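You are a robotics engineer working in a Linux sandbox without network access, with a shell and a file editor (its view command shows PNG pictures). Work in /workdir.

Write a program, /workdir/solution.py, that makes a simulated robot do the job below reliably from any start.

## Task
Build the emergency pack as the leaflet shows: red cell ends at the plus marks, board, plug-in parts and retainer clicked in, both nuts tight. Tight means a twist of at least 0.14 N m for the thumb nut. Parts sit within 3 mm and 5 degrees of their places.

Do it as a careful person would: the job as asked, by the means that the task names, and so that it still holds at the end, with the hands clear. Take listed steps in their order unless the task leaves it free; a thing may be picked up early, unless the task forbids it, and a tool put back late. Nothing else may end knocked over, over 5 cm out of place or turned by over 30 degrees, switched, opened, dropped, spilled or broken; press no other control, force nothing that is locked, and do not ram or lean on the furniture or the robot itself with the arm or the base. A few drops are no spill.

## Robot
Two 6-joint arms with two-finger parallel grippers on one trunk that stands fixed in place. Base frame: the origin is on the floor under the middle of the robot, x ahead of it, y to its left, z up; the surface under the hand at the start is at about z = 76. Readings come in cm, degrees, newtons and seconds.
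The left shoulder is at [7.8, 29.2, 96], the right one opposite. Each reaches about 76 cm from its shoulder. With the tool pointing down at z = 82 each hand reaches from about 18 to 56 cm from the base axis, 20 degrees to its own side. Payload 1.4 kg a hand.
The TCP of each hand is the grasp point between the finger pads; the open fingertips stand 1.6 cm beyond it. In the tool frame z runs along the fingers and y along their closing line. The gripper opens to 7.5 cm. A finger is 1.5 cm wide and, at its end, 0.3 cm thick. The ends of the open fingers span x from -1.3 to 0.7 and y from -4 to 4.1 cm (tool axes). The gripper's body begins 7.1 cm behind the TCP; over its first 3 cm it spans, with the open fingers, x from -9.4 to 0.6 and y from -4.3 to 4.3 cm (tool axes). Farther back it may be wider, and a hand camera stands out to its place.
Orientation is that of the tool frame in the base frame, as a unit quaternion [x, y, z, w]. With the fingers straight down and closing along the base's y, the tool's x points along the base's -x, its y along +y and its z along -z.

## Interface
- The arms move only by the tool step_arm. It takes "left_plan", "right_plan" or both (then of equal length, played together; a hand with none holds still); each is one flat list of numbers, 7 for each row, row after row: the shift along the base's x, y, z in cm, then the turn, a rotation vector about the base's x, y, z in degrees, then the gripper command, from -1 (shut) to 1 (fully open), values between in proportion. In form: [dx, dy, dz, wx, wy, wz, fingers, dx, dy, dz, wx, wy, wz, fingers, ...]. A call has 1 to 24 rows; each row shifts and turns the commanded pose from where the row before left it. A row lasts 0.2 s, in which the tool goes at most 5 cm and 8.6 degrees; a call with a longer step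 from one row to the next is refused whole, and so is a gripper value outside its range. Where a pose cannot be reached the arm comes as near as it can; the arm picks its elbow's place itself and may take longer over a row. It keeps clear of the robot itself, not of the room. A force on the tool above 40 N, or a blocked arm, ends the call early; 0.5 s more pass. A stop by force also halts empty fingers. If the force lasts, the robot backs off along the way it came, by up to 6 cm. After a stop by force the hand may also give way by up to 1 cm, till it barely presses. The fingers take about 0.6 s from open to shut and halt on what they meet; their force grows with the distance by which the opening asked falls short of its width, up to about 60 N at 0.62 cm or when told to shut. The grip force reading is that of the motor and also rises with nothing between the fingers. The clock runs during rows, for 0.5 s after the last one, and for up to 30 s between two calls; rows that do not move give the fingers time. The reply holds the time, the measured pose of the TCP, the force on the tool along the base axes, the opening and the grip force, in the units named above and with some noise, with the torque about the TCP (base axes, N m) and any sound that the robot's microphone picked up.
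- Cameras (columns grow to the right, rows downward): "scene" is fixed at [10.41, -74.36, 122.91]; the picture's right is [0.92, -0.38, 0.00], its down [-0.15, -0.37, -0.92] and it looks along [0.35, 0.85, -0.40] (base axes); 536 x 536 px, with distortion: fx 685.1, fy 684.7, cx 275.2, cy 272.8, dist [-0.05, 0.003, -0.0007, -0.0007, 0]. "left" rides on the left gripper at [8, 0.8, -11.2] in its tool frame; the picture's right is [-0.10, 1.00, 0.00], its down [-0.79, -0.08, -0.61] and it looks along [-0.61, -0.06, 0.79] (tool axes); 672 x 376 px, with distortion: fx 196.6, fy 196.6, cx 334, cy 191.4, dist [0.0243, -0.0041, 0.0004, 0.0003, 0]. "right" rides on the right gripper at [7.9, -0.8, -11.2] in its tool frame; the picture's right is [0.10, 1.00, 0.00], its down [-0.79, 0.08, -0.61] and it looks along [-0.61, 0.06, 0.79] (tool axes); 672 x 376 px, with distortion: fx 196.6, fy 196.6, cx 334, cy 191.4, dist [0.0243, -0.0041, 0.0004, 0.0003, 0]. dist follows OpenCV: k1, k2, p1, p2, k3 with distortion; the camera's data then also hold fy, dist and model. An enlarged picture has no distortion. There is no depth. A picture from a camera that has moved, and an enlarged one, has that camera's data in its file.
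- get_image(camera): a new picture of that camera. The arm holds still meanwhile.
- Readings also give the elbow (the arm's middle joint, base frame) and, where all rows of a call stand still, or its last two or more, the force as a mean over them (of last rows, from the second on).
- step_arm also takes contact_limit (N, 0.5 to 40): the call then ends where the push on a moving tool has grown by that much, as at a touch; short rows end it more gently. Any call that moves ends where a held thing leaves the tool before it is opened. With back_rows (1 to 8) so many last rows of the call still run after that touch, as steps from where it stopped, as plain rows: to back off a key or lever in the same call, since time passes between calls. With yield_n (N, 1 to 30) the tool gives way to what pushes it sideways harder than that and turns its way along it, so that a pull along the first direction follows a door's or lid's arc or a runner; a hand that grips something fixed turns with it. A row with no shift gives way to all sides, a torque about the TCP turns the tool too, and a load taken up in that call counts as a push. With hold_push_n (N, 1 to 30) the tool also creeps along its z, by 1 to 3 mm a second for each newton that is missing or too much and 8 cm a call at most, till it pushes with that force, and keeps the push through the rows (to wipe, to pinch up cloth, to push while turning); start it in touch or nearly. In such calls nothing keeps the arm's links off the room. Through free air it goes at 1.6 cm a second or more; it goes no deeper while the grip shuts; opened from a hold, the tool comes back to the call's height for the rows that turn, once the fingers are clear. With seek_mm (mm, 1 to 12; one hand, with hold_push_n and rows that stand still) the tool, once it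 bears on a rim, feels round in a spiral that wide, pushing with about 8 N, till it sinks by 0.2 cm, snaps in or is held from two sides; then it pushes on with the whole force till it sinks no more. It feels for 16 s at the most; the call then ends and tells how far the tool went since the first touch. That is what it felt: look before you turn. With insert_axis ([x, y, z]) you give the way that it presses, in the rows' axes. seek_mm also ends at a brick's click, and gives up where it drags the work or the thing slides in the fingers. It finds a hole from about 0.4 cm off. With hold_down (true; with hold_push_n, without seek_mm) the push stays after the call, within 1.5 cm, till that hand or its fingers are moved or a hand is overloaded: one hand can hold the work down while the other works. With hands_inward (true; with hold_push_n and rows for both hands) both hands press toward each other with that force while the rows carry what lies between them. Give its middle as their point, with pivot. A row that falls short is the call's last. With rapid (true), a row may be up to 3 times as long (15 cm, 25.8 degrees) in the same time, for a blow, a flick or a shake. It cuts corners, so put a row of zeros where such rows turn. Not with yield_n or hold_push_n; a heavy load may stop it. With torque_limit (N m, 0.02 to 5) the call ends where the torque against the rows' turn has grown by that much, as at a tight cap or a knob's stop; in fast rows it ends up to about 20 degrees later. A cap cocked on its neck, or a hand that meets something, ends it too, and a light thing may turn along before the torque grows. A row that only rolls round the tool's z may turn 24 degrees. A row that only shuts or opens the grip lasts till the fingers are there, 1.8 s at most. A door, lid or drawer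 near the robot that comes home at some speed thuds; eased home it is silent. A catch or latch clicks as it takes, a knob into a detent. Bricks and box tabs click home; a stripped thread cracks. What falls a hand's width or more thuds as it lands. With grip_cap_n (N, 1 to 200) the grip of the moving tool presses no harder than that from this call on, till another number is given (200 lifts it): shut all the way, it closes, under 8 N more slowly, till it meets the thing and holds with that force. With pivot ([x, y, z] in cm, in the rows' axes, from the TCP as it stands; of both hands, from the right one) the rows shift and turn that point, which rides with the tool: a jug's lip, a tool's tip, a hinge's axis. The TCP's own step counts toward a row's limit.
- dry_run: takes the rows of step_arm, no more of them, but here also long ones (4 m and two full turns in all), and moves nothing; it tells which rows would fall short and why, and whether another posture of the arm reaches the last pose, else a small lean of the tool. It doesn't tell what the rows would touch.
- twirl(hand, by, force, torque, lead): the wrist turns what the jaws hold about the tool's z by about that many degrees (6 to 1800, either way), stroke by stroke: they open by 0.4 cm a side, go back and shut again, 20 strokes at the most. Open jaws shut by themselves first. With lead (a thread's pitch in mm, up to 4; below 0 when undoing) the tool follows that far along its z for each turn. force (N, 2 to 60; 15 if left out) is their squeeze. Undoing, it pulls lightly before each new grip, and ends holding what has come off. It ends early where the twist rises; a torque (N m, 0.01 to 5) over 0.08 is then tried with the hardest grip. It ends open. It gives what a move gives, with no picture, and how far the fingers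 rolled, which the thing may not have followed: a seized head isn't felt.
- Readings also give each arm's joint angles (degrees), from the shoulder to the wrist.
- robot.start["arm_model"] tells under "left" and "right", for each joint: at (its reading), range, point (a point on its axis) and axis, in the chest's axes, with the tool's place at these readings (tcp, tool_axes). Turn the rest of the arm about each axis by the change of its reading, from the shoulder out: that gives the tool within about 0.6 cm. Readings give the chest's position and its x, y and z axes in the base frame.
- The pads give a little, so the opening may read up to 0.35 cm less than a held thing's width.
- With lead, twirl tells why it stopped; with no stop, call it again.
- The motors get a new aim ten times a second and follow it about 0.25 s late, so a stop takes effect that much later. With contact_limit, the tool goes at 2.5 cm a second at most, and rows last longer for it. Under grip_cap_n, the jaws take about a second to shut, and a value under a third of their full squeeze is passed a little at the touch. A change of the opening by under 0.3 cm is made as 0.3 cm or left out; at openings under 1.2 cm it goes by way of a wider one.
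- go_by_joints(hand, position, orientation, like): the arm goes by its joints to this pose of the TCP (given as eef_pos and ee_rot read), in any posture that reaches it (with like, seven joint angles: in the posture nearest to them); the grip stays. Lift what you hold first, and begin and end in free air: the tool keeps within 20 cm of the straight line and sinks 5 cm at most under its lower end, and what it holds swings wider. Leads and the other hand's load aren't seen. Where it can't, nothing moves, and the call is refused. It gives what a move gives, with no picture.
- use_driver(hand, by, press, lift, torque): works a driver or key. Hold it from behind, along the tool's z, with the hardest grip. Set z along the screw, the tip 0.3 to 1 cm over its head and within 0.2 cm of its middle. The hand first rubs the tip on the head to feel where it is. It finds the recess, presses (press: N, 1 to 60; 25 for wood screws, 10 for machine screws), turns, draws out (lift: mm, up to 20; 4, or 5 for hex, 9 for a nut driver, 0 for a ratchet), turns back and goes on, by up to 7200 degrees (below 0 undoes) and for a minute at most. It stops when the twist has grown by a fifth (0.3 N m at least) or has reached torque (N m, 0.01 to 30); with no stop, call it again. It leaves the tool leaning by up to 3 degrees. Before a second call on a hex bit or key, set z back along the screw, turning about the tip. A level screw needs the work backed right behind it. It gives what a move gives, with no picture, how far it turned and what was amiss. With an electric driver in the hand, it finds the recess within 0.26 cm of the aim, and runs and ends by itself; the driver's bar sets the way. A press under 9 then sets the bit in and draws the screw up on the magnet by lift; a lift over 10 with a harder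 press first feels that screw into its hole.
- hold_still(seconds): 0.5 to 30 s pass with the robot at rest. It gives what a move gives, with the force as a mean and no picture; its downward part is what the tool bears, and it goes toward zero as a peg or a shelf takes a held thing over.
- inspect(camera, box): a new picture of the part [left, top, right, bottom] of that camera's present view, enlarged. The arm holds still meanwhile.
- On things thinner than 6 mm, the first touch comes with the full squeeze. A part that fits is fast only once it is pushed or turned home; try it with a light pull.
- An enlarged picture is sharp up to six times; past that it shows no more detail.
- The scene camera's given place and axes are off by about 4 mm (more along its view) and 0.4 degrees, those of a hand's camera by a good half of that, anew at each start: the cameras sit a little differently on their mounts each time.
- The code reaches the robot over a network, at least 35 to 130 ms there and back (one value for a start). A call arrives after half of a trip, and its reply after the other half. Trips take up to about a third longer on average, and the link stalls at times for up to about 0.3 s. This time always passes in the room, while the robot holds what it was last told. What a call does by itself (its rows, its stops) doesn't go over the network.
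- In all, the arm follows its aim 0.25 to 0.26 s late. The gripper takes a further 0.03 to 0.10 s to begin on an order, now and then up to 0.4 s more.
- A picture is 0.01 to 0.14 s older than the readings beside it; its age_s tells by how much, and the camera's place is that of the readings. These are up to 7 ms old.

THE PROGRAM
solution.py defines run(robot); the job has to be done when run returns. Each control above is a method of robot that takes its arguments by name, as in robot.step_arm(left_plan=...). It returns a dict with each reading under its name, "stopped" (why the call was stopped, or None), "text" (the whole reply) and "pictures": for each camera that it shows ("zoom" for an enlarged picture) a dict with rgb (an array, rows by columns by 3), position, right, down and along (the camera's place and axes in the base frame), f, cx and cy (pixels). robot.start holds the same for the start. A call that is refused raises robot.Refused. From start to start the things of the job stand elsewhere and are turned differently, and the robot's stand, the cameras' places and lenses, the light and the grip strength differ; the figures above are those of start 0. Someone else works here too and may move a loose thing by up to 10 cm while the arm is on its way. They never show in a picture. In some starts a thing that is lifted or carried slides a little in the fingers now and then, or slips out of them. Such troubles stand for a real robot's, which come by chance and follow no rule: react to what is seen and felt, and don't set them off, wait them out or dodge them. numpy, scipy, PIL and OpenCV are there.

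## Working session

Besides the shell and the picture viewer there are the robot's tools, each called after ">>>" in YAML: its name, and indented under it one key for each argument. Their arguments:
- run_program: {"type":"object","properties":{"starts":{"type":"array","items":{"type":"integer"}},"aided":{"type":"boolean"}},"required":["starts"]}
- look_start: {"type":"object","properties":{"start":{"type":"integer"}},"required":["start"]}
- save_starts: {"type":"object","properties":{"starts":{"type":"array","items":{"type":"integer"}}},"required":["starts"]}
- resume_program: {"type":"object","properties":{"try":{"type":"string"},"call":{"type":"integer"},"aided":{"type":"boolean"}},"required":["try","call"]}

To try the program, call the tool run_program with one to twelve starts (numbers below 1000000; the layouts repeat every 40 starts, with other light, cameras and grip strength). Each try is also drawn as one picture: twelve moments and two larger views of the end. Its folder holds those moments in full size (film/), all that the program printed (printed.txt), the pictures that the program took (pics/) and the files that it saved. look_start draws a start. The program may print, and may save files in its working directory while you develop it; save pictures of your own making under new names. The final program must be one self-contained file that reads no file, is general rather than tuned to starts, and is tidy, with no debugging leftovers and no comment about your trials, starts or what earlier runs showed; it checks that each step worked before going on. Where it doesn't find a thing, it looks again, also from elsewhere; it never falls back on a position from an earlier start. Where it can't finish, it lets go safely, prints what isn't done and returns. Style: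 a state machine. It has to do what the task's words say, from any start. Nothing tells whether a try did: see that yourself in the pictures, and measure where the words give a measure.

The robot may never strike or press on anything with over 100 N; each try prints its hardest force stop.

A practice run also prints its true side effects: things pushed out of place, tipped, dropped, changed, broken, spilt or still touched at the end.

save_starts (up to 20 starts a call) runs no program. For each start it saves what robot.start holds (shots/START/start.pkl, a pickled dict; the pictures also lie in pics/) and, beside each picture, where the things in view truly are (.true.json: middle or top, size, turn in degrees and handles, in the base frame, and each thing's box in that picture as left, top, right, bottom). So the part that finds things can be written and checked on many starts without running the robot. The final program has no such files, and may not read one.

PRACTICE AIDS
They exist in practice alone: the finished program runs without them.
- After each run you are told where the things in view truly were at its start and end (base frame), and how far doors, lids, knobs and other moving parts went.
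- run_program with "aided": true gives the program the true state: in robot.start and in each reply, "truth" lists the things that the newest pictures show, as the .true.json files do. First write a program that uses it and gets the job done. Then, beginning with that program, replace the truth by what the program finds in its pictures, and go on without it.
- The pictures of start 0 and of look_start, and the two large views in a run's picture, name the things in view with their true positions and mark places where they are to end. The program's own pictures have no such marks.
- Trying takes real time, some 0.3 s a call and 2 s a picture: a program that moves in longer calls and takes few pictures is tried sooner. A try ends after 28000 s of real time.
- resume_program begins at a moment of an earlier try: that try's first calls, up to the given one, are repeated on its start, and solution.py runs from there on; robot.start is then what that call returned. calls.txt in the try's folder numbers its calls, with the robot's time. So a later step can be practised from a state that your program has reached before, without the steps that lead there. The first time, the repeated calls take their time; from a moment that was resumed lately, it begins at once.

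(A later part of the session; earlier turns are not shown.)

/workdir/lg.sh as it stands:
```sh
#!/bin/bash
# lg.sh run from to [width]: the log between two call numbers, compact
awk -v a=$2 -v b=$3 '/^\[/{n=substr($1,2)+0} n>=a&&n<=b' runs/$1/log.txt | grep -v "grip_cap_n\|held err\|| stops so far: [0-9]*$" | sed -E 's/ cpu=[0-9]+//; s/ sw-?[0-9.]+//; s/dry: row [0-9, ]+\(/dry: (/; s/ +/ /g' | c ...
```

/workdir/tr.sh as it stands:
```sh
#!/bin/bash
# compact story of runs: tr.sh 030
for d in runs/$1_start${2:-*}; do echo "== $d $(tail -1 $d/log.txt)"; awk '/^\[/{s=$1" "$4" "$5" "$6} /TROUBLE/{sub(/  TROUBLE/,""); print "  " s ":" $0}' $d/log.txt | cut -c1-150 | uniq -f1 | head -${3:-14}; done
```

>>> run_program:
  starts: [52,14,55,96,57,58,59,46,91,53,43,48]
  aided: true

```text
start 52: the program ran to its end; ended at 2238 s after 1829 calls; force stops 0; side effects: none; picture: runs/034_start52/film.png
truly, at the start (base frame, cm): pack case middle [45.2, 7.0, 78.5], turned -90.0 degrees; battery cell middle [42.2, -17.3, 77.5], turned -89.0 degrees; battery cell middle [34.9, -20.6, 76.7], turned -76.0 degrees; battery cell middle [41.0, -33.4, 76.7], turned 106.0 degrees; pack cover middle [31.4, 7.5, 77.3], turned -64.0 degrees; control board middle [56.0, -25.7, 77.0], turned 25.0 degrees; fuse carrier middle [35.7, 25.0, 76.5], turned 22.0 degrees; current selector middle [50.7, 15.8, 76.6], turned 90.0 degrees; test button middle [47.4, 32.8, 77.1], turned 23.0 degrees; lamp terminal middle [52.9, 49.6, 77.1], turned 125.0 degrees; mains terminal middle [29.7, 26.7, 76.5], turned 141.0 degrees; cell retainer middle [39.5, 36.1, 77.5], turned 116.0 degrees; thumb nut middle [28.6, -14.8, 76.6], turned -124.0 degrees; thumb nut middle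 [28.7, -24.5, 76.6], turned 61.0 degrees; cell rest middle [42.3, -21.4, 76.8], turned -89.0 degrees; kitting block middle [46.9, 40.4, 76.6], turned -94.0 degrees
truly, at the end (base frame, cm): pack case middle [37.1, 5.1, 78.5], turned -91.0 degrees; battery cell middle [37.3, 15.4, 77.2], turned -92.0 degrees; battery cell middle [37.2, 12.6, 77.2], turned -91.0 degrees; pack cover middle [37.1, 5.1, 78.7], turned -92.0 degrees; control board middle [37.0, 0.7, 77.7], turned -92.0 degrees; fuse carrier middle [37.1, 6.5, 77.9], turned 88.0 degrees; current selector middle [37.1, 4.3, 77.9], turned -92.0 degrees; test button middle [36.9, -1.3, 78.6], turned 88.0 degrees; lamp terminal middle [36.9, -3.3, 77.9], turned 88.0 degrees; mains terminal middle [36.8, -5.3, 77.9], turned -91.0 degrees; cell retainer middle [37.3, 12.6, 77.8], turned 88.0 degrees; thumb nut middle [36.8, -7.6, 80.6], turned 72.0 degrees; thumb nut middle [37.4, 17.8, 80.6], turned 6.0 degrees; kitting block middle [46.9, 40.4, 76.6], turned -94.0 degrees; cell rest middle [42.3, -21.2, 76.8], turned -89.0 degrees
The pack is built.

start 14: the program ran to its end; ended at 781 s after 603 calls; force stops 0; side effects: none; picture: runs/034_start14/film.png
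truly, at the start (base frame, cm): pack case middle [51.1, 4.5, 78.5], turned -117.0 degrees; battery cell middle [54.7, -16.8, 76.7], turned -123.0 degrees; battery cell middle [42.6, -20.5, 77.1], turned 13.0 degrees; battery cell middle [41.1, -32.2, 77.4], turned 78.0 degrees; pack cover middle [34.2, 8.4, 77.3], turned 85.0 degrees; control board middle [59.8, -27.1, 77.0], turned -171.0 degrees; fuse carrier middle [76.4, 37.3, 76.5], turned 68.0 degrees; current selector middle [39.9, 26.0, 76.6], turned -63.0 degrees; test button middle [57.4, 21.5, 77.1], turned 3.0 degrees; lamp terminal middle [50.1, 28.7, 77.1], turned 99.0 degrees; mains terminal middle [51.9, 45.1, 76.5], turned 111.0 degrees; cell retainer middle [37.5, 33.6, 76.9], turned 5.0 degrees; thumb nut middle [35.2, -14.8, 76.6], turned -149.0 degrees; thumb nut middle [34.4, -24.2, 76.6], turned -3.0 degrees; cell rest middle [44.4, -28.8, 76.8], turned -100.0 degrees; kitting block middle [50.4, 30.4, 76.6], turned -91.0 degrees
truly, at the end (base frame, cm): pack case middle [42.1, 4.0, 78.5], turned -100.0 degrees; battery cell middle [54.7, -16.8, 76.7], turned -123.0 degrees; battery cell middle [42.6, -20.5, 77.1], turned 13.0 degrees; battery cell middle [41.1, -32.2, 77.4], turned 78.0 degrees; pack cover middle [33.2, 13.9, 77.3], turned 84.0 degrees; control board middle [41.4, -0.3, 77.7], turned -100.0 degrees; fuse carrier middle [77.7, 37.3, 76.5], turned 75.0 degrees; current selector middle [42.0, 3.2, 77.9], turned 79.0 degrees; test button middle [57.4, 21.5, 77.1], turned 3.0 degrees; lamp terminal middle [50.1, 28.7, 77.1], turned 99.0 degrees; mains terminal middle [51.9, 45.1, 76.5], turned 111.0 degrees; cell retainer middle [37.5, 33.6, 76.9], turned 5.0 degrees;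 thumb nut middle [35.2, -14.8, 76.6], turned -149.0 degrees; thumb nut middle [34.4, -24.2, 76.6], turned -3.0 degrees; cell rest middle [44.4, -28.8, 76.8], turned -100.0 degrees; kitting block middle [50.4, 30.4, 76.6], turned -91.0 degrees
Not done: fuse, mains, lamp, button, cell 1, cell 2, cell 3, retainer, cover, nut 1, nut 2. The last trouble: there is no way to go on with the fuse.

start 55: the program ran to its end; ended at 2355 s after 1879 calls; force stops 0; side effects: none; picture: runs/034_start55/film.png
truly, at the start (base frame, cm): pack case middle [45.0, 7.0, 78.5], turned -90.0 degrees; battery cell middle [41.0, -16.0, 77.5], turned -90.0 degrees; battery cell middle [50.4, -23.9, 76.7], turned 138.0 degrees; battery cell middle [46.5, -33.5, 76.7], turned -158.0 degrees; pack cover middle [36.5, 2.4, 77.3], turned -92.0 degrees; control board middle [54.2, -14.4, 77.0], turned 179.0 degrees; fuse carrier middle [54.7, 20.6, 76.5], turned 107.0 degrees; current selector middle [55.7, 26.2, 76.6], turned 128.0 degrees; test button middle [43.0, 35.3, 77.1], turned 16.0 degrees; lamp terminal middle [28.8, 15.2, 76.5], turned 16.0 degrees; mains terminal middle [53.4, 47.7, 77.1], turned 30.0 degrees; cell retainer middle [53.4, 6.2, 76.9], turned 43.0 degrees; thumb nut middle [31.8, -18.1, 76.6], turned -147.0 degrees; thumb nut middle [28.4, -12.3, 76.6], turned -36.0 degrees; cell rest middle [41.0, -20.0, 76.8], turned -90.0 degrees; kitting block middle [46.3, 39.8, 76.6], turned -97.0 degrees
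truly, at the end (base frame, cm): pack case middle [39.3, 5.7, 78.5], turned -87.0 degrees; battery cell middle [38.9, 16.0, 77.2], turned -87.0 degrees; battery cell middle [39.1, 10.3, 77.2], turned -87.0 degrees; battery cell middle [39.1, 13.1, 77.2], turned -87.0 degrees; pack cover middle [39.4, 5.8, 78.7], turned -88.0 degrees; control board middle [39.5, 1.3, 77.7], turned -88.0 degrees; fuse carrier middle [39.3, 7.1, 77.9], turned -88.0 degrees; test button middle [39.6, -0.7, 78.6], turned 92.0 degrees; lamp terminal middle [39.7, -2.7, 77.9], turned -88.0 degrees; mains terminal middle [39.8, -4.7, 77.9], turned 92.0 degrees; cell retainer middle [39.0, 13.2, 77.8], turned 93.0 degrees; thumb nut middle [39.9, -7.0, 80.6], turned 14.0 degrees; thumb nut middle [38.7, 18.4, 80.6], turned 113.0 degrees; kitting block middle [46.3, 39.8, 76.6], turned -97.0 degrees; cell rest middle [41.0, -19.9, 76.8], turned -90.0 degrees
The pack is built.

start 96: the program ran to its end; ended at 2237 s after 1799 calls; force stops 0; side effects: none; picture: runs/034_start96/film.png
truly, at the start (base frame, cm): pack case middle [35.0, -3.0, 78.5], turned -90.0 degrees; battery cell middle [29.0, -22.5, 76.7], turned 169.0 degrees; battery cell middle [30.4, -34.5, 77.5], turned -101.0 degrees; battery cell middle [26.5, -42.0, 77.1], turned 152.0 degrees; pack cover middle [22.7, -2.1, 77.3], turned -90.0 degrees; control board middle [43.0, -30.8, 77.0], turned -68.0 degrees; fuse carrier middle [19.4, 22.4, 76.5], turned 157.0 degrees; current selector middle [42.9, 4.2, 76.6], turned -47.0 degrees; test button middle [40.7, 9.8, 76.5], turned -124.0 degrees; lamp terminal middle [40.4, 31.6, 77.1], turned -8.0 degrees; mains terminal middle [28.7,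 -4.9, 76.5], turned -43.0 degrees; cell retainer middle [34.9, 17.6, 77.5], turned -120.0 degrees; thumb nut middle [34.3, -23.2, 76.6], turned 98.0 degrees; thumb nut middle [17.8, -44.6, 76.6], turned 12.0 degrees; kitting block middle [34.8, 26.7, 76.6], turned -74.0 degrees; cell rest middle [30.4, -34.5, 76.8], turned -101.0 degrees
truly, at the end (base frame, cm): pack case middle [35.3, -2.8, 78.5], turned -95.0 degrees; battery cell middle [36.0, 4.6, 77.2], turned -95.0 degrees; battery cell middle [36.2, 7.4, 77.2], turned -95.0 degrees; battery cell middle [35.7, 1.9, 77.2], turned -95.0 degrees; pack cover middle [35.3, -2.9, 78.7], turned -95.0 degrees; control board middle [34.9, -7.2, 77.7], turned -95.0 degrees; fuse carrier middle [35.4, -1.4, 77.9], turned 85.0 degrees; current selector middle [35.2, -3.6, 77.9], turned 85.0 degrees; test button middle [34.7, -9.2, 78.6], turned -5.0 degrees; lamp terminal middle [34.6, -11.2, 77.9], turned 85.0 degrees; mains terminal middle [34.4, -13.2, 77.9], turned 85.0 degrees; cell retainer middle [36.0, 4.7, 77.8], turned -95.0 degrees; thumb nut middle [34.2, -15.5, 80.6], turned -98.0 degrees; thumb nut middle [36.4, 9.8, 80.6], turned -127.0 degrees; cell rest middle [31.5, -34.9, 76.8], turned -109.0 degrees; kitting block middle [34.8, 26.7, 76.6], turned -74.0 degrees
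The pack is built.

start 57: the program ran to its end; ended at 3125 s after 2636 calls; force stops 0; side effects: none; picture: runs/034_start57/film.png
truly, at the start (base frame, cm): pack case middle [40.0, 12.0, 78.5], turned -90.0 degrees; battery cell middle [32.5, -3.8, 77.2], turned 19.0 degrees; battery cell middle [32.7, -24.6, 76.7], turned -46.0 degrees; battery cell middle [53.2, -13.1, 76.7], turned 141.0 degrees; pack cover middle [22.5, 15.3, 77.3], turned 82.0 degrees; control board middle [49.9, 5.2, 77.0], turned -75.0 degrees; fuse carrier middle [36.6, 32.2, 77.1], turned 17.0 degrees; current selector middle [53.4, 21.0, 76.6], turned 149.0 degrees; test button middle [53.8, 43.3, 76.5], turned -7.0 degrees; lamp terminal middle [57.3, 25.1, 76.5], turned -80.0 degrees; mains terminal middle [33.7, 54.0, 76.5], turned -27.0 degrees; cell retainer middle [44.3, 42.0, 77.5], turned 145.0 degrees; thumb nut middle [22.0, -15.7, 76.6], turned 14.0 degrees; thumb nut middle [23.5, -21.1, 76.6], turned -21.0 degrees; cell rest middle [33.5, -10.7, 76.8], turned -80.0 degrees; kitting block middle [40.0, 41.0, 76.6], turned -90.0 degrees
truly, at the end (base frame, cm): pack case middle [41.1, 12.1, 78.5], turned -94.0 degrees; battery cell middle [41.9, 22.4, 77.2], turned -94.0 degrees; battery cell middle [41.6, 19.6, 77.2], turned -94.0 degrees; battery cell middle [41.4, 16.8, 77.2], turned -94.0 degrees; pack cover middle [41.2, 12.0, 78.7], turned -94.0 degrees; control board middle [40.8, 7.7, 77.7], turned -94.0 degrees; fuse carrier middle [41.1, 13.5, 77.9], turned -94.0 degrees; current selector middle [41.0, 11.3, 77.9], turned -94.0 degrees; test button middle [40.6, 5.7, 78.6], turned 85.0 degrees; lamp terminal middle [40.5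, 3.7, 77.9], turned 86.0 degrees; mains terminal middle [40.4, 1.7, 77.9], turned -93.0 degrees; cell retainer middle [41.6, 19.6, 77.8], turned -94.0 degrees; thumb nut middle [42.0, 24.8, 80.6], turned -34.0 degrees; thumb nut middle [40.2, -0.6, 80.6], turned 24.0 degrees; kitting block middle [40.2, 41.2, 76.6], turned -90.0 degrees; cell rest middle [33.5, -10.7, 76.8], turned -80.0 degrees
The pack is built.

start 58: the program ran to its end; ended at 2242 s after 1795 calls; force stops 0; side effects: none; picture: runs/034_start58/film.png
truly, at the start (base frame, cm): pack case middle [54.3, 9.3, 78.5], turned -90.0 degrees; battery cell middle [50.4, -13.9, 77.5], turned -88.0 degrees; battery cell middle [38.0, -32.8, 76.7], turned -65.0 degrees; battery cell middle [58.8, -20.7, 76.7], turned 36.0 degrees; pack cover middle [38.4, 9.2, 77.3], turned -100.0 degrees; control board middle [66.0, -4.9, 77.0], turned -71.0 degrees; fuse carrier middle [62.9, 32.9, 76.5], turned 27.0 degrees; current selector middle [61.8, 25.9, 76.6], turned -74.0 degrees; test button middle [65.5, 8.0, 76.5], turned -112.0 degrees; lamp terminal middle [49.2, 28.9, 77.1], turned -126.0 degrees; mains terminal middle [49.1, 50.5, 76.9], turned 59.0 degrees; cell retainer middle [39.3, 33.1, 77.4], turned -1.0 degrees; thumb nut middle [41.1, -16.1, 76.6], turned -162.0 degrees; thumb nut middle [43.3, -26.0, 76.6], turned 64.0 degrees; kitting block middle [48.9, 39.4, 76.6], turned -106.0 degrees; cell rest middle [50.6, -18.0, 76.8], turned -88.0 degrees
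truly, at the end (base frame, cm): pack case middle [40.2, 7.5, 78.5], turned -94.0 degrees; battery cell middle [41.0, 17.8, 77.2], turned -94.0 degrees; battery cell middle [40.8, 15.0, 77.2], turned -94.0 degrees; battery cell middle [40.6, 12.2, 77.2], turned -94.0 degrees; pack cover middle [40.2, 7.6, 78.7], turned -94.0 degrees; current selector middle [40.2, 6.7, 77.9], turned 86.0 degrees; test button middle [39.8, 1.1, 78.6], turned 86.0 degrees; mains terminal middle [39.5, -2.9, 77.9], turned -94.0 degrees; cell retainer middle [40.8, 15.0, 77.8], turned 86.0 degrees; thumb nut middle [39.4, -5.2, 80.6], turned 19.0 degrees; thumb nut middle [41.1, 20.2, 80.6], turned -134.0 degrees; kitting block middle [48.7, 39.3, 76.6], turned -106.0 degrees; cell rest middle [50.6, -17.9, 76.8], turned -88.0 degrees
The pack is built.

start 59: the program ran to its end; ended at 2174 s after 1731 calls; force stops 0; side effects: none; picture: runs/034_start59/film.png
truly, at the start (base frame, cm): pack case middle [55.0, -3.0, 78.5], turned -90.0 degrees; battery cell middle [43.0, -14.0, 76.7], turned -94.0 degrees; battery cell middle [50.5, -34.2, 77.5], turned -89.0 degrees; battery cell middle [55.8, -22.1, 76.7], turned -37.0 degrees; pack cover middle [40.5, 7.4, 77.3], turned 84.0 degrees; control board middle [71.6, -26.8, 77.0], turned 91.0 degrees; fuse carrier middle [43.0, 28.7, 76.5], turned -30.0 degrees; current selector middle [48.2, 7.1, 76.6], turned 97.0 degrees; test button middle [62.5, 38.3, 77.1], turned -33.0 degrees; lamp terminal middle [63.0, -13.6, 76.5], turned 145.0 degrees; mains terminal middle [49.1, -10.7, 76.5], turned -148.0 degrees; cell retainer middle [52.2, 21.4, 77.5], turned 124.0 degrees; thumb nut middle [40.1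, -22.3, 76.6], turned -137.0 degrees; thumb nut middle [44.6, -21.9, 76.6], turned 165.0 degrees; cell rest middle [50.5, -34.2, 76.8], turned -89.0 degrees; kitting block middle [56.5, 29.3, 76.6], turned -85.0 degrees
truly, at the end (base frame, cm): pack case middle [39.1, 7.2, 78.5], turned -92.0 degrees; battery cell middle [39.6, 17.5, 77.2], turned -92.0 degrees; battery cell middle [39.3, 11.8, 77.2], turned -92.0 degrees; pack cover middle [39.1, 7.2, 78.7], turned -92.0 degrees; fuse carrier middle [39.2, 8.6, 77.9], turned 88.0 degrees; current selector middle [39.1, 6.4, 77.9], turned -93.0 degrees; test button middle [38.9, 0.8, 78.6], turned 88.0 degrees; thumb nut middle [39.6, 19.9, 80.6], turned 35.0 degrees; thumb nut middle [38.6, -5.5, 80.6], turned 3.0 degrees; cell rest middle [50.5, -34.1, 76.8], turned -89.0 degrees; kitting block middle [56.6, 29.3, 76.6], turned -85.0 degrees
The pack is built.

start 46: the program ran to its end; ended at 2117 s after 1654 calls; force stops 0; side effects: none; picture: runs/034_start46/film.png
truly, at the start (base frame, cm): pack case middle [46.4, -5.7, 78.5], turned -100.0 degrees; battery cell middle [31.3, -28.3, 76.7], turned -161.0 degrees; battery cell middle [36.8, -19.4, 76.7], turned 41.0 degrees; battery cell middle [37.2, -38.3, 77.0], turned -32.0 degrees; pack cover middle [31.5, 1.8, 77.3], turned -99.0 degrees; control board middle [55.0, -31.5, 77.0], turned -58.0 degrees; fuse carrier middle [55.0, 14.1, 76.5], turned -165.0 degrees; current selector middle [47.5, 11.3, 76.6], turned 28.0 degrees; test button middle [48.0, 40.7, 76.6], turned -125.0 degrees; lamp terminal middle [59.2, 33.5, 76.5], turned 118.0 degrees; mains terminal middle [58.3, 24.3, 76.5], turned 140.0 degrees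; cell retainer middle [29.1, 26.4, 76.9], turned 74.0 degrees; thumb nut middle [28.7, -16.7, 76.6], turned -174.0 degrees; thumb nut middle [28.3, -32.2, 76.6], turned -63.0 degrees; cell rest middle [41.0, -30.0, 76.8], turned -90.0 degrees; kitting block middle [45.0, 26.0, 76.6], turned -90.0 degrees
truly, at the end (base frame, cm): pack case middle [45.5, -6.1, 78.5], turned -70.0 degrees; battery cell middle [42.1, 3.5, 77.2], turned 110.0 degrees; battery cell middle [43.9, -1.8, 77.2], turned -70.0 degrees; battery cell middle [43.1, 0.9, 77.2], turned -70.0 degrees; pack cover middle [45.5, -6.1, 78.7], turned -70.0 degrees; control board middle [47.0, -10.3, 77.7], turned -70.0 degrees; fuse carrier middle [45.0, -4.8, 77.9], turned -70.0 degrees; current selector middle [45.8, -6.9, 77.9], turned 110.0 degrees; test button middle [47.7, -12.2, 78.6], turned -70.0 degrees; mains terminal middle [49.1, -15.9, 77.9], turned 110.0 degrees; cell retainer middle [43.0, 0.9, 77.8], turned 110.0 degrees; thumb nut middle [49.9, -18.1, 80.6], turned -23.0 degrees; thumb nut middle [41.2, 5.8, 80.6], turned 71.0 degrees; cell rest middle [41.0, -30.0, 76.8], turned -90.0 degrees; kitting block middle [44.9, 26.0, 76.6], turned -90.0 degrees
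The pack is built.

start 91: the program ran to its end; ended at 2097 s after 1729 calls; force stops 0; side effects: none; picture: runs/034_start91/film.png
truly, at the start (base frame, cm): pack case middle [37.0, 6.6, 78.5], turned -78.0 degrees; battery cell middle [51.1, -3.9, 76.7], turned 60.0 degrees; battery cell middle [51.6, -17.5, 76.7], turned -90.0 degrees; battery cell middle [33.2, -28.7, 77.0], turned 163.0 degrees; pack cover middle [21.3, 10.2, 77.3], turned -93.0 degrees; control board middle [55.5, -26.2, 77.0], turned -38.0 degrees; fuse carrier middle [23.1, 28.3, 76.5], turned 108.0 degrees; current selector middle [27.7, 46.7, 76.6], turned 171.0 degrees; test button middle [46.2, 14.2, 76.5], turned -75.0 degrees; lamp terminal middle [54.3, 4.8, 76.5], turned -102.0 degrees; mains terminal middle [22.9, 43.8, 76.5], turned -146.0 degrees; cell retainer middle [51.5, 20.9, 76.9], turned 178.0 degrees; thumb nut middle [23.7, -10.0, 76.6], turned 143.0 degrees; thumb nut middle [28.6, -24.2, 76.6], turned 111.0 degrees; cell rest middle [36.0, -20.0, 76.8], turned -90.0 degrees; kitting block middle [40.0, 36.0, 76.6], turned -90.0 degrees
truly, at the end (base frame, cm): pack case middle [37.2, 6.9, 78.5], turned -81.0 degrees; battery cell middle [36.5, 11.6, 77.2], turned -81.0 degrees; battery cell middle [36.1, 14.2, 77.2], turned 99.0 degrees; pack cover middle [37.4, 6.8, 78.7], turned -81.0 degrees; control board middle [37.9, 2.5, 77.7], turned -80.0 degrees; fuse carrier middle [37.0, 8.2, 77.9], turned -81.0 degrees; current selector middle [37.3, 6.1, 77.9], turned 99.0 degrees; test button middle [38.3, 0.6, 78.6], turned -80.0 degrees; lamp terminal middle [38.6, -1.4, 77.9], turned -81.0 degrees; mains terminal middle [38.9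, -3.4, 77.9], turned 99.0 degrees; cell retainer middle [36.1, 14.3, 77.8], turned -81.0 degrees; thumb nut middle [35.2, 19.4, 80.6], turned 24.0 degrees; thumb nut middle [39.3, -5.7, 80.6], turned -94.0 degrees; kitting block middle [40.0, 36.0, 76.6], turned -90.0 degrees; cell rest middle [36.0, -20.0, 76.8], turned -90.0 degrees
The pack is built.

start 53: the program ran to its end; ended at 2052 s after 1718 calls; force stops 0; side effects: none; picture: runs/034_start53/film.png
truly, at the start (base frame, cm): pack case middle [60.6, -6.2, 78.5], turned -79.0 degrees; battery cell middle [53.3, -26.3, 76.7], turned 1.0 degrees; battery cell middle [59.4, -29.6, 76.7], turned 27.0 degrees; battery cell middle [55.1, -38.5, 76.7], turned 164.0 degrees; pack cover middle [39.8, -10.3, 77.3], turned -73.0 degrees; control board middle [66.3, -33.3, 77.0], turned -83.0 degrees; fuse carrier middle [36.5, 30.5, 76.5], turned -61.0 degrees; current selector middle [67.1, 16.3, 76.6], turned -29.0 degrees; test button middle [41.4, 12.2, 76.5], turned -62.0 degrees; lamp terminal middle [66.6, 36.3, 76.5], turned -13.0 degrees; mains terminal middle [54.7, 30.4, 77.1], turned 83.0 degrees; cell retainer middle [49.1, 12.3, 77.5], turned 130.0 degrees; thumb nut middle [39.5, -30.8, 76.6], turned -149.0 degrees; thumb nut middle [48.1, -45.4, 76.6], turned -53.0 degrees; cell rest middle [49.1, -33.6, 76.8], turned -91.0 degrees
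truly, at the end (base frame, cm): pack case middle [41.5, -9.4, 78.5], turned -83.0 degrees; battery cell middle [40.5, -2.0, 77.2], turned -82.0 degrees; battery cell middle [40.9, -4.7, 77.2], turned -83.0 degrees; battery cell middle [40.2, 0.9, 77.2], turned -83.0 degrees; pack cover middle [41.5, -9.5, 78.7], turned -83.0 degrees; control board middle [42.1, -13.7, 77.7], turned -83.0 degrees; fuse carrier middle [41.3, -8.0, 77.9], turned 97.0 degrees; test button middle [42.3, -15.7, 78.6], turned 97.0 degrees; lamp terminal middle [42.6, -17.7, 77.9], turned -83.0 degrees; mains terminal middle [42.8, -19.7, 77.9], turned 97.0 degrees; cell retainer middle [40.6, -1.9, 77.8], turned 97.0 degrees; thumb nut middle [43.1, -22.0, 80.6], turned 164.0 degrees; thumb nut middle [39.9, 3.2, 80.6], turned 71.0 degrees; cell rest middle [49.1, -33.6, 76.8], turned -91.0 degrees; kitting block middle [55.0, 21.0, 76.6], turned -90.0 degrees
The pack is built.

start 43: the program ran to its end; ended at 3649 s after 2453 calls; force stops 0; side effects: em set on the floor; picture: runs/034_start43/film.png
truly, at the start (base frame, cm): pack case middle [37.7, 6.0, 78.5], turned -85.0 degrees; battery cell middle [37.3, -12.7, 76.7], turned -128.0 degrees; battery cell middle [44.8, -25.3, 76.7], turned -46.0 degrees; battery cell middle [21.9, -30.6, 76.7], turned 97.0 degrees; pack cover middle [23.7, 0.6, 77.3], turned 101.0 degrees; control board middle [50.0, -9.7, 77.0], turned -120.0 degrees; fuse carrier middle [27.0, 27.2, 76.5], turned 157.0 degrees; current selector middle [40.6, 41.8, 77.2], turned 76.0 degrees; test button middle [54.5, 23.2, 76.5], turned -94.0 degrees; lamp terminal middle [44.9, 7.8, 76.5], turned -157.0 degrees; mains terminal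 middle [50.3, 8.9, 76.5], turned 10.0 degrees; cell retainer middle [39.5, 27.6, 77.5], turned -116.0 degrees; thumb nut middle [21.7, -21.3, 76.6], turned -28.0 degrees; thumb nut middle [28.5, -30.4, 76.6], turned -113.0 degrees; cell rest middle [36.0, -25.0, 76.8], turned -90.0 degrees; kitting block middle [43.7, 33.8, 76.6], turned -90.0 degrees
truly, at the end (base frame, cm): pack case middle [38.0, 6.1, 78.5], turned -85.0 degrees; battery cell middle [37.3, -12.7, 76.7], turned -128.0 degrees; battery cell middle [44.8, -25.3, 76.7], turned -46.0 degrees; battery cell middle [21.9, -30.6, 76.7], turned 97.0 degrees; pack cover middle [23.7, 0.6, 77.3], turned 101.0 degrees; control board middle [38.4, 1.7, 77.7], turned -85.0 degrees; fuse carrier middle [37.9, 7.4, 77.9], turned 95.0 degrees; current selector middle [-10.2, 51.4, 0.7], turned -129.0 degrees; test button middle [54.5, 23.2, 76.5], turned -94.0 degrees; lamp terminal middle [44.9, 7.8, 76.5], turned -157.0 degrees; mains terminal middle [50.3, 8.9, 76.5], turned 10.0 degrees; cell retainer middle [39.5, 27.6, 77.5], turned -116.0 degrees; thumb nut middle [21.7, -21.3, 76.6], turned -28.0 degrees; thumb nut middle [28.5, -30.4, 76.6], turned -113.0 degrees; kitting block middle [43.7, 33.8, 76.6], turned -90.0 degrees; cell rest middle [36.0, -25.0, 76.8], turned -90.0 degrees
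Not done: selector, mains, lamp, button, cell 1, cell 2, cell 3, retainer, cover, nut 1, nut 2. The last trouble: the fingers did not close on the selector.

start 48: the program ran to its end; ended at 1297 s after 1079 calls; force stops 0; side effects: none; picture: runs/034_start48/film.png
truly, at the start (base frame, cm): pack case middle [50.0, 7.0, 78.5], turned -90.0 degrees; battery cell middle [45.9, -18.1, 77.5], turned -118.0 degrees; battery cell middle [36.8, -17.5, 76.7], turned -53.0 degrees; battery cell middle [63.2, -26.4, 76.7], turned -167.0 degrees; pack cover middle [34.9, 8.9, 77.3], turned 76.0 degrees; control board middle [60.7, -6.9, 77.0], turned 111.0 degrees; fuse carrier middle [40.2, 34.8, 76.5], turned 178.0 degrees; current selector middle [62.5, 4.3, 76.6], turned -132.0 degrees; test button middle [73.4, 28.7, 76.5], turned -87.0 degrees; lamp terminal middle [34.0, 33.2, 76.5], turned -9.0 degrees; mains terminal middle [44.2, 17.6, 76.5], turned 8.0 degrees; cell retainer middle [58.9, 18.5, 76.9], turned -99.0 degrees; thumb nut middle [31.6, -14.0, 76.6], turned -66.0 degrees; thumb nut middle [31.8, -20.0, 76.6], turned -86.0 degrees; kitting block middle [50.0, 36.0, 76.6], turned -90.0 degrees; cell rest middle [43.9, -21.7, 76.8], turned -118.0 degrees
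truly, at the end (base frame, cm): pack case middle [34.8, 8.0, 78.5], turned -89.0 degrees; battery cell middle [45.9, -18.1, 77.5], turned -118.0 degrees; battery cell middle [36.8, -17.5, 76.7], turned -53.0 degrees; battery cell middle [63.2, -26.4, 76.7], turned -167.0 degrees; pack cover middle [54.7, -37.3, 77.3], turned 1.0 degrees; control board middle [34.9, 3.6, 77.7], turned -89.0 degrees; fuse carrier middle [34.8, 9.4, 77.9], turned -90.0 degrees; current selector middle [34.8, 7.2, 77.9], turned 90.0 degrees; test button middle [77.2, 33.0, 76.5], turned -35.0 degrees; lamp terminal middle [34.9, -0.4, 77.9], turned -90.0 degrees; mains terminal middle [34.9, -2.4, 77.9], turned -90.0 degrees; cell retainer middle [58.9, 18.5, 76.9], turned -99.0 degrees; thumb nut middle [31.6, -14.0, 76.6], turned -66.0 degrees; thumb nut middle [31.8, -20.0, 76.6], turned -86.0 degrees; kitting block middle [49.8, 36.0, 76.6], turned -91.0 degrees; cell rest middle [43.9, -21.7, 76.8], turned -118.0 degrees
Not done: button, cell 1, cell 2, cell 3, retainer, cover, nut 1, nut 2. The last trouble: there is no way to go on with the button.
```

```bash
cd /workdir && ./tr.sh 034 '*' 12; grep -n "CELL_XS\|CELL_" src/c_models.py src/f_parts.py | head -20
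```

```text
== runs/034_start14 END calls 603 t=781 cpu=167 real=1140
  [522] DRAG fuse : there is no way to go on with the fuse
== runs/034_start43 END calls 2453 t=3649 cpu=825 real=4142
  [254] PICK board : the board is not where it was
  [318] INSERT board : the board does not show in the hand
  [441] CARRY selector : the left arm was stopped in row 22 (left hand): the held thing left the tool; the commanded pose is now the measured one
  [632] PICK selector : the fingers did not close on the selector
  [1245] PICK selector : the selector is not where it was
  [1270] PICK selector : the fingers did not close on the selector
  [1298] PICK selector : the selector is not where it was
  [1380] PICK selector : the fingers did not close on the selector
  [1474] PICK selector : the selector is not where it was
  [1663] PICK selector : the fingers did not close on the selector
  [1737] PICK selector : the selector is not where it was
  [1788] PICK selector : the fingers did not close on the selector
== runs/034_start46 END calls 1654 t=2117 cpu=233 real=3234
== runs/034_start48 END calls 1079 t=1297 cpu=210 real=1789
  [914] PICK button : the fingers did not close on the button
  [964] DRAG button : there is no way to go on with the button
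== runs/034_start52 END calls 1829 t=2238 cpu=256 real=3438
  [1068] SET_DOWN retainer : the retainer has slid in the hand
  [1087] PICK retainer : the fingers meet something beside the retainer
  [1136] PICK retainer : the retainer is not where it was
== runs/034_start53 END calls 1718 t=2052 cpu=243 real=3205
  [397] PICK selector : the selector is not where it was
== runs/034_start55 END calls 1879 t=2355 cpu=265 real=3482
  [301] PICK case : the left arm was stopped in row 4 (left hand): the held thing left the tool; the commanded pose is now the measured one
  [1126] PICK retainer : the retainer is not where it was
  [1660] THREAD nut 2: the case is not where it was
== runs/034_start57 END calls 2636 t=3125 cpu=372 real=4278
  [1064] PICK retainer : the retainer is not where it was
  [1561] PICK retainer : the fingers meet something beside the retainer
  [1608] DRAG retainer : there is no way to go on with the retainer
  [1661] PICK retainer : the retainer is not where it was
== runs/034_start58 END calls 1795 t=2242 cpu=255 real=3421
== runs/034_start59 END calls 1731 t=2174 cpu=245 real=3312
  [327] PICK board : the board is not where it was
== runs/034_start91 END calls 1729 t=2097 cpu=257 real=3352
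  [858] SET_DOWN cell 2: the cell 2 has slid in the hand
  [1068] PICK cover : the left arm was stopped in row 16 (left hand): the arm was blocked (arm near the robot's body); the commanded pose is now the m
  [1073] PICK cover : the right arm was stopped in row 21 (right hand): the arm was blocked (arm near the robot's body); the commanded pose is now the
  [1111] DRAG cover : there is no way to go on with the cover
== runs/034_start96 END calls 1799 t=2237 cpu=257 real=3537
  [1045] PICK cover : the cover has been moved
  [1070] DRAG cover : there is no way to go on with the cover
src/c_models.py:7:CELL_BAY_X, CELL_PITCH, CELL_RADIUS = -7.5, 2.8, 0.715
src/c_models.py:10:CELL_XS = [CELL_BAY_X + k * CELL_PITCH for k in (-1, 0, 1)]
src/c_models.py:44:        shape.frame(CELL_BAY_X + k * CELL_PITCH / 2, 0, 0.31, 0.71, 0.116, 0.2, 0.8, 0.2, 0.095, 0.11)
src/c_models.py:45:    for x in CELL_XS:
src/c_models.py:75:        add_plug(shape, k * CELL_PITCH / 2, 0.2, 0.6, 1.68)
src/c_models.py:94:    along_z = Shape().cylinder(0, 0, CELL_RADIUS, -2.5, 1.19).cylinder(0, 0, CELL_RADIUS, 1.19, 2.38)
src/c_models.py:111:        shape.frame(k * CELL_PITCH / 2, -3.5, 0.25, 0.65, 0.25, 0.6, 1.2, 0.6, 0.01, 0.1)
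src/f_parts.py:125:    pinches = [((0, 0, 0), X, 2 * CELL_RADIUS, depths, cost) for depths, cost in (((0.25,), 0.0), ((0.08,), 1.5))]
src/f_parts.py:210:    things += [Thing(f"cell {k + 1}", "cell", case, pose([x, 0, 0.4 + CELL_RADIUS])) for k, x in enumerate(CELL_XS)]
src/f_parts.py:211:    things += [Thing("retainer", "retainer", case, pose([CELL_BAY_X, 0, 0.2])),
```

```bash
cd /workdir && for s in 46 91; do grep -n "CHECK cell 3" -A4 runs/034_start$s/log.txt | cut -c1-160; done; ls runs/034_start46/dbg | sed -n '100,130p' | grep jpg | head -5; cat mont.py
```

```text
457:[1019] t=1265 cpu=173 CHECK cell 3
458-    129 case s0.80 moved [ 0.03 -0.04  0.06] [ 0.2  0.  -0. ]
459-    130 seat_cell 3 s0.80 moved [ 0.01 -0.02 -0.11] [ 0.4 -2.4  0.1]
460-   truth in case cell 3 [-4.62 -0.05  1.2 ] want [-4.7   0.01  1.11] yaw 0.0 tilt 11 case [44.8, -6.9, 78.5] -69.0
461-[1021] t=1266 cpu=174 CHOOSE cell 3
454:[986] t=1173 cpu=178 CHECK cell 3
455-    129 case s0.77 moved [-0.03  0.11  0.  ] [-0.1 -0.1  0.1]
456-    130 seat_cell 3 s0.89 moved [-0.05  0.04  0.04] [0.3 0.4 0. ]
457-   truth in case cell 3 [-4.71 -0.02  1.2 ] want [-4.7   0.01  1.12] yaw 0.0 tilt 11 case [36.9, 6.5, 78.5] -78.0
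458-[988] t=1174 cpu=179 CHOOSE cell 3
051_board.jpg
052_board.jpg
053_seat_selector.jpg
054_fuse.jpg
055_held_fuse.jpg
import sys, cv2, numpy as np
def mont(files, out, cols=3, scale=1.0):
    ims=[cv2.imread(f) if isinstance(f,str) else f for f in files]
    ims=[cv2.resize(i,None,fx=scale,fy=scale,interpolation=cv2.INTER_CUBIC if scale>1 else cv2.INTER_AREA) for i in ims]
    h=max(i.shape[0] for i in ims); w=max(i.shape[1] for i in ims)
    rows=(len(ims)+cols-1)//cols
    M=np.zeros((rows*h,cols*w,3),np.uint8)
    for k,i in enumerate(ims):
        M[(k//cols)*h:(k//cols)*h+i.shape[0],(k%cols)*w:(k%cols)*w+i.shape[1]]=i
    cv2.imwrite(out,M)
if __name__=='__main__':
    mont(sys.argv[4:],sys.argv[1],int(sys.argv[2]),float(sys.argv[3]))
```

```bash
cd /workdir && python3 mont.py tmp/m.jpg 2 1 runs/034_start46/dbg/129_*.jpg runs/034_start91/dbg/129_*.jpg $(ls runs/034_start46/dbg/13[4-9]_case.jpg | head -1) $(ls runs/034_start91/dbg/13[4-9]_case.jpg | head -1)
```

```text
(no output)
```

View /workdir/tmp/m.jpg

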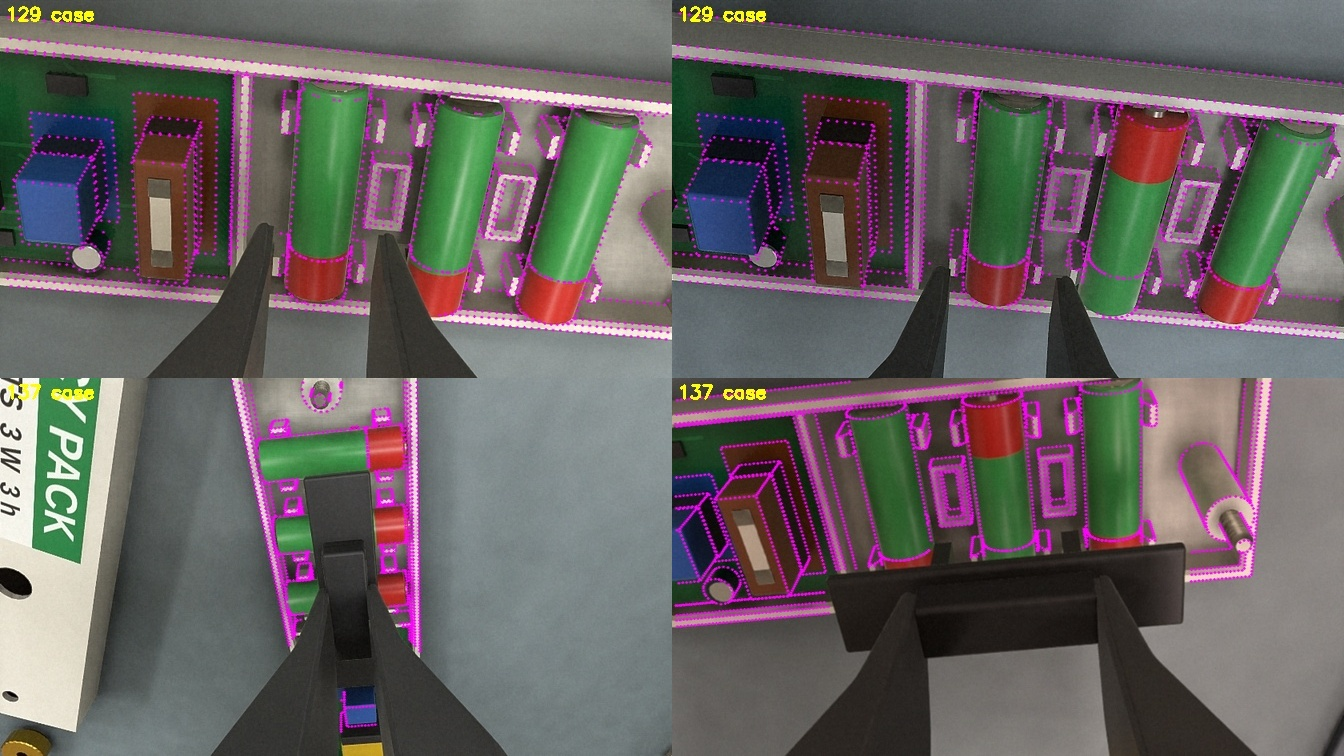

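```bash
cd /workdir && ./lg.sh 034_start91 800 945 150; grep -n "cell" runs/034_start91/log.txt | head -24 | cut -c1-170
```

```text
[815] t=986 CARRY cell 1
 hover right [33.68 15.8 78.62] lean/y (20, 101) q [ 60. 65. 49. 53. 105. 47.]
[818] t=993 INSERT cell 1
 102 held_cell 1 s0.81 moved [-0. 0. -0.01] [-0. -0.1 -0.1]
 103 case s0.84 moved [0.04 0.05 0.03] [-0.1 0.1 -0.1]
 104 held_cell 1 s0.80 moved [-0.01 0. 0. ] [ 0.1 -1.4 0.4]
 105 case s0.85 moved [-0.01 -0. 0.02] [-0.2 0.2 -0. ]
 descend 0.40:0 0.16:1 0.15:1 -0.01:2
 entered -0.01
[836] t=1011 CHECK cell 1
 106 case s0.82 moved [ 0.04 0.02 -0. ] [-0.2 0. -0.1]
 107 seat_cell 1 s0.90 moved [-0.06 0.04 -0.07] [0.6 0. 0. ]
 truth in case cell 1 [-10.34 -0.05 1.2 ] want [-10.3 0.01 1.11] yaw 0.0 tilt 10 case [36.9, 6.5, 78.5] -78.0
[838] t=1012 CHOOSE cell 1
[838] t=1012 PICK cell 2
 pick right cell 2 [ 49.22 -18.36 76.72] width 1.43 lean/y (0, 90) q [14. 60. 60. 60. 90. 14.]
 108 cell 2 s0.61 moved [0.18 0.01 0.05] [-0. -0.6 -0.5]
 descend 1.08:1 0.63:2 0.10:1 -0.21:0
 109 held_cell 2 s0.42 moved [-0.01 -0.01 0.01] [-0. -0.7 -0. ]
 -> True opening 1.34
[855] t=1030 CARRY cell 2
 hover right [ 46. -26.05 77.86] lean/y (0, 0) q [-1. 41. 97. 42. 90. 89.]
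[858] t=1036 SET_DOWN cell 2
 110 held_cell 2 s0.68 moved [-1.12 0. -0.11] [ 0. -0.5 0.1]
 wide [0.42 0.68 0.46 0.46 0.24 0.53]
 TROUBLE the cell 2 has slid in the hand
[860] t=1037 RECOVER cell 2
[863] t=1042 CHOOSE cell 2
[863] t=1042 CARRY cell 2
 hover right [ 46. -24.94 77.75] lean/y (1, 0) q [ 1. 41. 98. 42. 89. 91.]
[866] t=1045 SET_DOWN cell 2
 111 held_cell 2 s0.68 moved [-0.04 0.01 0.07] [ 0. -0.1 0.1]
 descend 0.99:-0 0.83:1 0.69:4 0.61:10 0.69:5 0.72:2
[877] t=1054 CHOOSE cell 2
[877] t=1054 PICK cell 2
 pick right cell 2 [ 45.93 -25.89 76.72] width 1.43 lean/y (15, -180) q [ 5. 39. 97. 42. 75. -85.]
 112 cell 2 s0.85 moved [-0.07 0.03 0.07] [-0.9 0.1 0.2]
 descend 1.05:-0 0.45:-0 0.23:0 -0.01:-2
 113 held_cell 2 s0.83 moved [-0.02 0.01 -0.03] [-0.2 -0. -0.5]
 -> True opening 1.31
[891] t=1072 CARRY cell 2
 hover right [34.49 13.18 78.67] lean/y (15, 101) q [ 57. 63. 51. 55. 101. 45.]
[894] t=1078 INSERT cell 2
 114 held_cell 2 s0.83 moved [ 0. 0. -0.01] [ 0. -0.1 0.1]
 115 case s0.79 moved [-0.01 -0.02 0.02] [-0.1 -0. -0.1]
 116 held_cell 2 s0.79 moved [ 0. -0.01 0. ] [0. 0.1 0.1]
 117 case s0.80 moved [-0.01 -0.03 -0. ] [-0.2 0. 0.1]
 descend 0.31:0 0.26:1 0.21:1 0.06:0 0.06:1 -0.23:-1
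 entered -0.23
[917] t=1099 CHECK cell 2
 118 case s0.78 moved [-0.01 0.01 0.01] [-0.1 0. 0.1]
 119 seat_cell 2 s0.84 moved [-0.01 -0.06 -0.03] [0. 0.4 0. ]
 truth in case cell 2 [-7.47 -0.05 1.2 ] want [-7.5 0.01 1.12] yaw 180.0 tilt 11 case [36.9, 6.5, 78.5] -78.0
[919] t=1100 CHOOSE cell 2
[919] t=1100 PICK cell 3
 pick right cell 3 [49.99 -4.76 76.72] width 1.43 lean/y (10, 59) q [29. 65. 49. 61. 99. 59.]
 120 cell 3 s0.82 moved [0.32 0.14 0.08] [ 0.1 0.1 -0.2]
 descend 0.91:2 0.45:2 0.10:2 -0.00:1
 121 held_cell 3 s0.88 moved [ 0.02 -0.01 0.03] [-0.1 0.6 -0.2]
 -> True opening 1.31
[936] t=1117 CARRY cell 3
 hover right [ 46.01 -25.86 78.07] lean/y (11, 0) q [ 4. 40. 96. 44. 101. 94.]
[939] t=1122 SET_DOWN cell 3
 122 held_cell 3 s0.84 moved [-0.02 0.01 0.04] [-0. -0.2 0. ]
 descend 0.96:-0 0.78:3 0.73:9 0.76:3
22:  examine [50.62 -5.12 77.3 ] ['cell 1']
23:    view 7 cell 0.96 s0.92 a0.91 d0 | cell 0.95 s0.91 a0.91 d0 | cell 0.66 s0.68 a0.32 d179 | cell 0.64 s0.84 a-0.10 d179
24:    view 8 cell 0.90 s0.81 a0.85 d0 | cell 0.90 s0.81 a0.85 d0
25:  found cell 1 [49.99 -4.76 76.72] up [0.03 0.   1.  ] yaw x/y 59 149 err [-1.11 -0.86  0.02] (true yaw 60.0 tilt 0)
26:  examine [ 49.62 -18.62  77.3 ] ['cell 2']
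27:    view 9 cell 0.68 s0.68 a0.42 d0 | cell 0.57 s0.54 a0.78 d175 | cell 0.56 s0.53 a0.80 d176 | cell 0.31 s0.32 a0.43 d162
28:    view 10 cell 0.63 s0.59 a0.34 d0 | cell 0.57 s0.57 a0.61 d176 | cell 0.50 s0.44 a0.58 d176
29:    view 11 cell 0.61 s0.73 a-0.32 d0 | cell 0.61 s0.70 a-0.32 d0 | cell 0.60 s0.69 a-0.32 d0 | cell 0.60 s0.69 a-0.32 d0
30:    view 12 cell 0.64 s0.67 a0.39 d0 | cell 0.64 s0.65 a0.39 d0 | cell 0.64 s0.67 a0.39 d0 | cell 0.63 s0.66 a0.39 d0
31:  found cell 2 [ 49.22 -18.36  76.72] up [-0.31  0.    0.95] yaw x/y 90 180 err [-2.38 -0.86  0.02] (true yaw -90.0 tilt 0)
32:  examine [ 32.12 -28.62  77.3 ] ['cell 3']
33:    view 13 cell 0.93 s0.89 a0.87 d0 | cell 0.67 s0.68 a0.40 d177 | cell 0.49 s0.47 a0.73 d4 | cell 0.26 s0.27 a0.36 d19
34:    view 14 cell 0.89 s0.86 a0.45 d0
35:  found cell 3 [ 32.06 -29.42  77.13] up [-0.   -0.13  0.99] yaw x/y 163 -107 err [-1.14 -0.72  0.13] (true yaw 163.0 tilt 7)
343:[797] t=964 cpu=159 PICK cell 1
344:  pick right cell 1 [ 32.06 -29.42  77.13] width 1.43 lean/y (12, -17) q [  0.  16. 135.  33. 102. 108.]
345:    100 cell 1 s0.89 moved [-0.05 -0.04  0.06] [ 0.2 -0.7 -0.3]
347:    101 held_cell 1 s0.83 moved [-0.03 -0.   -0.01] [-0.1  0.3  0. ]
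351:[815] t=986 cpu=160 CARRY cell 1
353:[818] t=993 cpu=160 INSERT cell 1
355:    102 held_cell 1 s0.81 moved [-0.    0.   -0.01] [-0.  -0.1 -0.1]
358:    104 held_cell 1 s0.80 moved [-0.01  0.    0.  ] [ 0.1 -1.4  0.4]
363:[836] t=1011 cpu=162 CHECK cell 1
365:    107 seat_cell 1 s0.90 moved [-0.06  0.04 -0.07] [0.6 0.  0. ]
```

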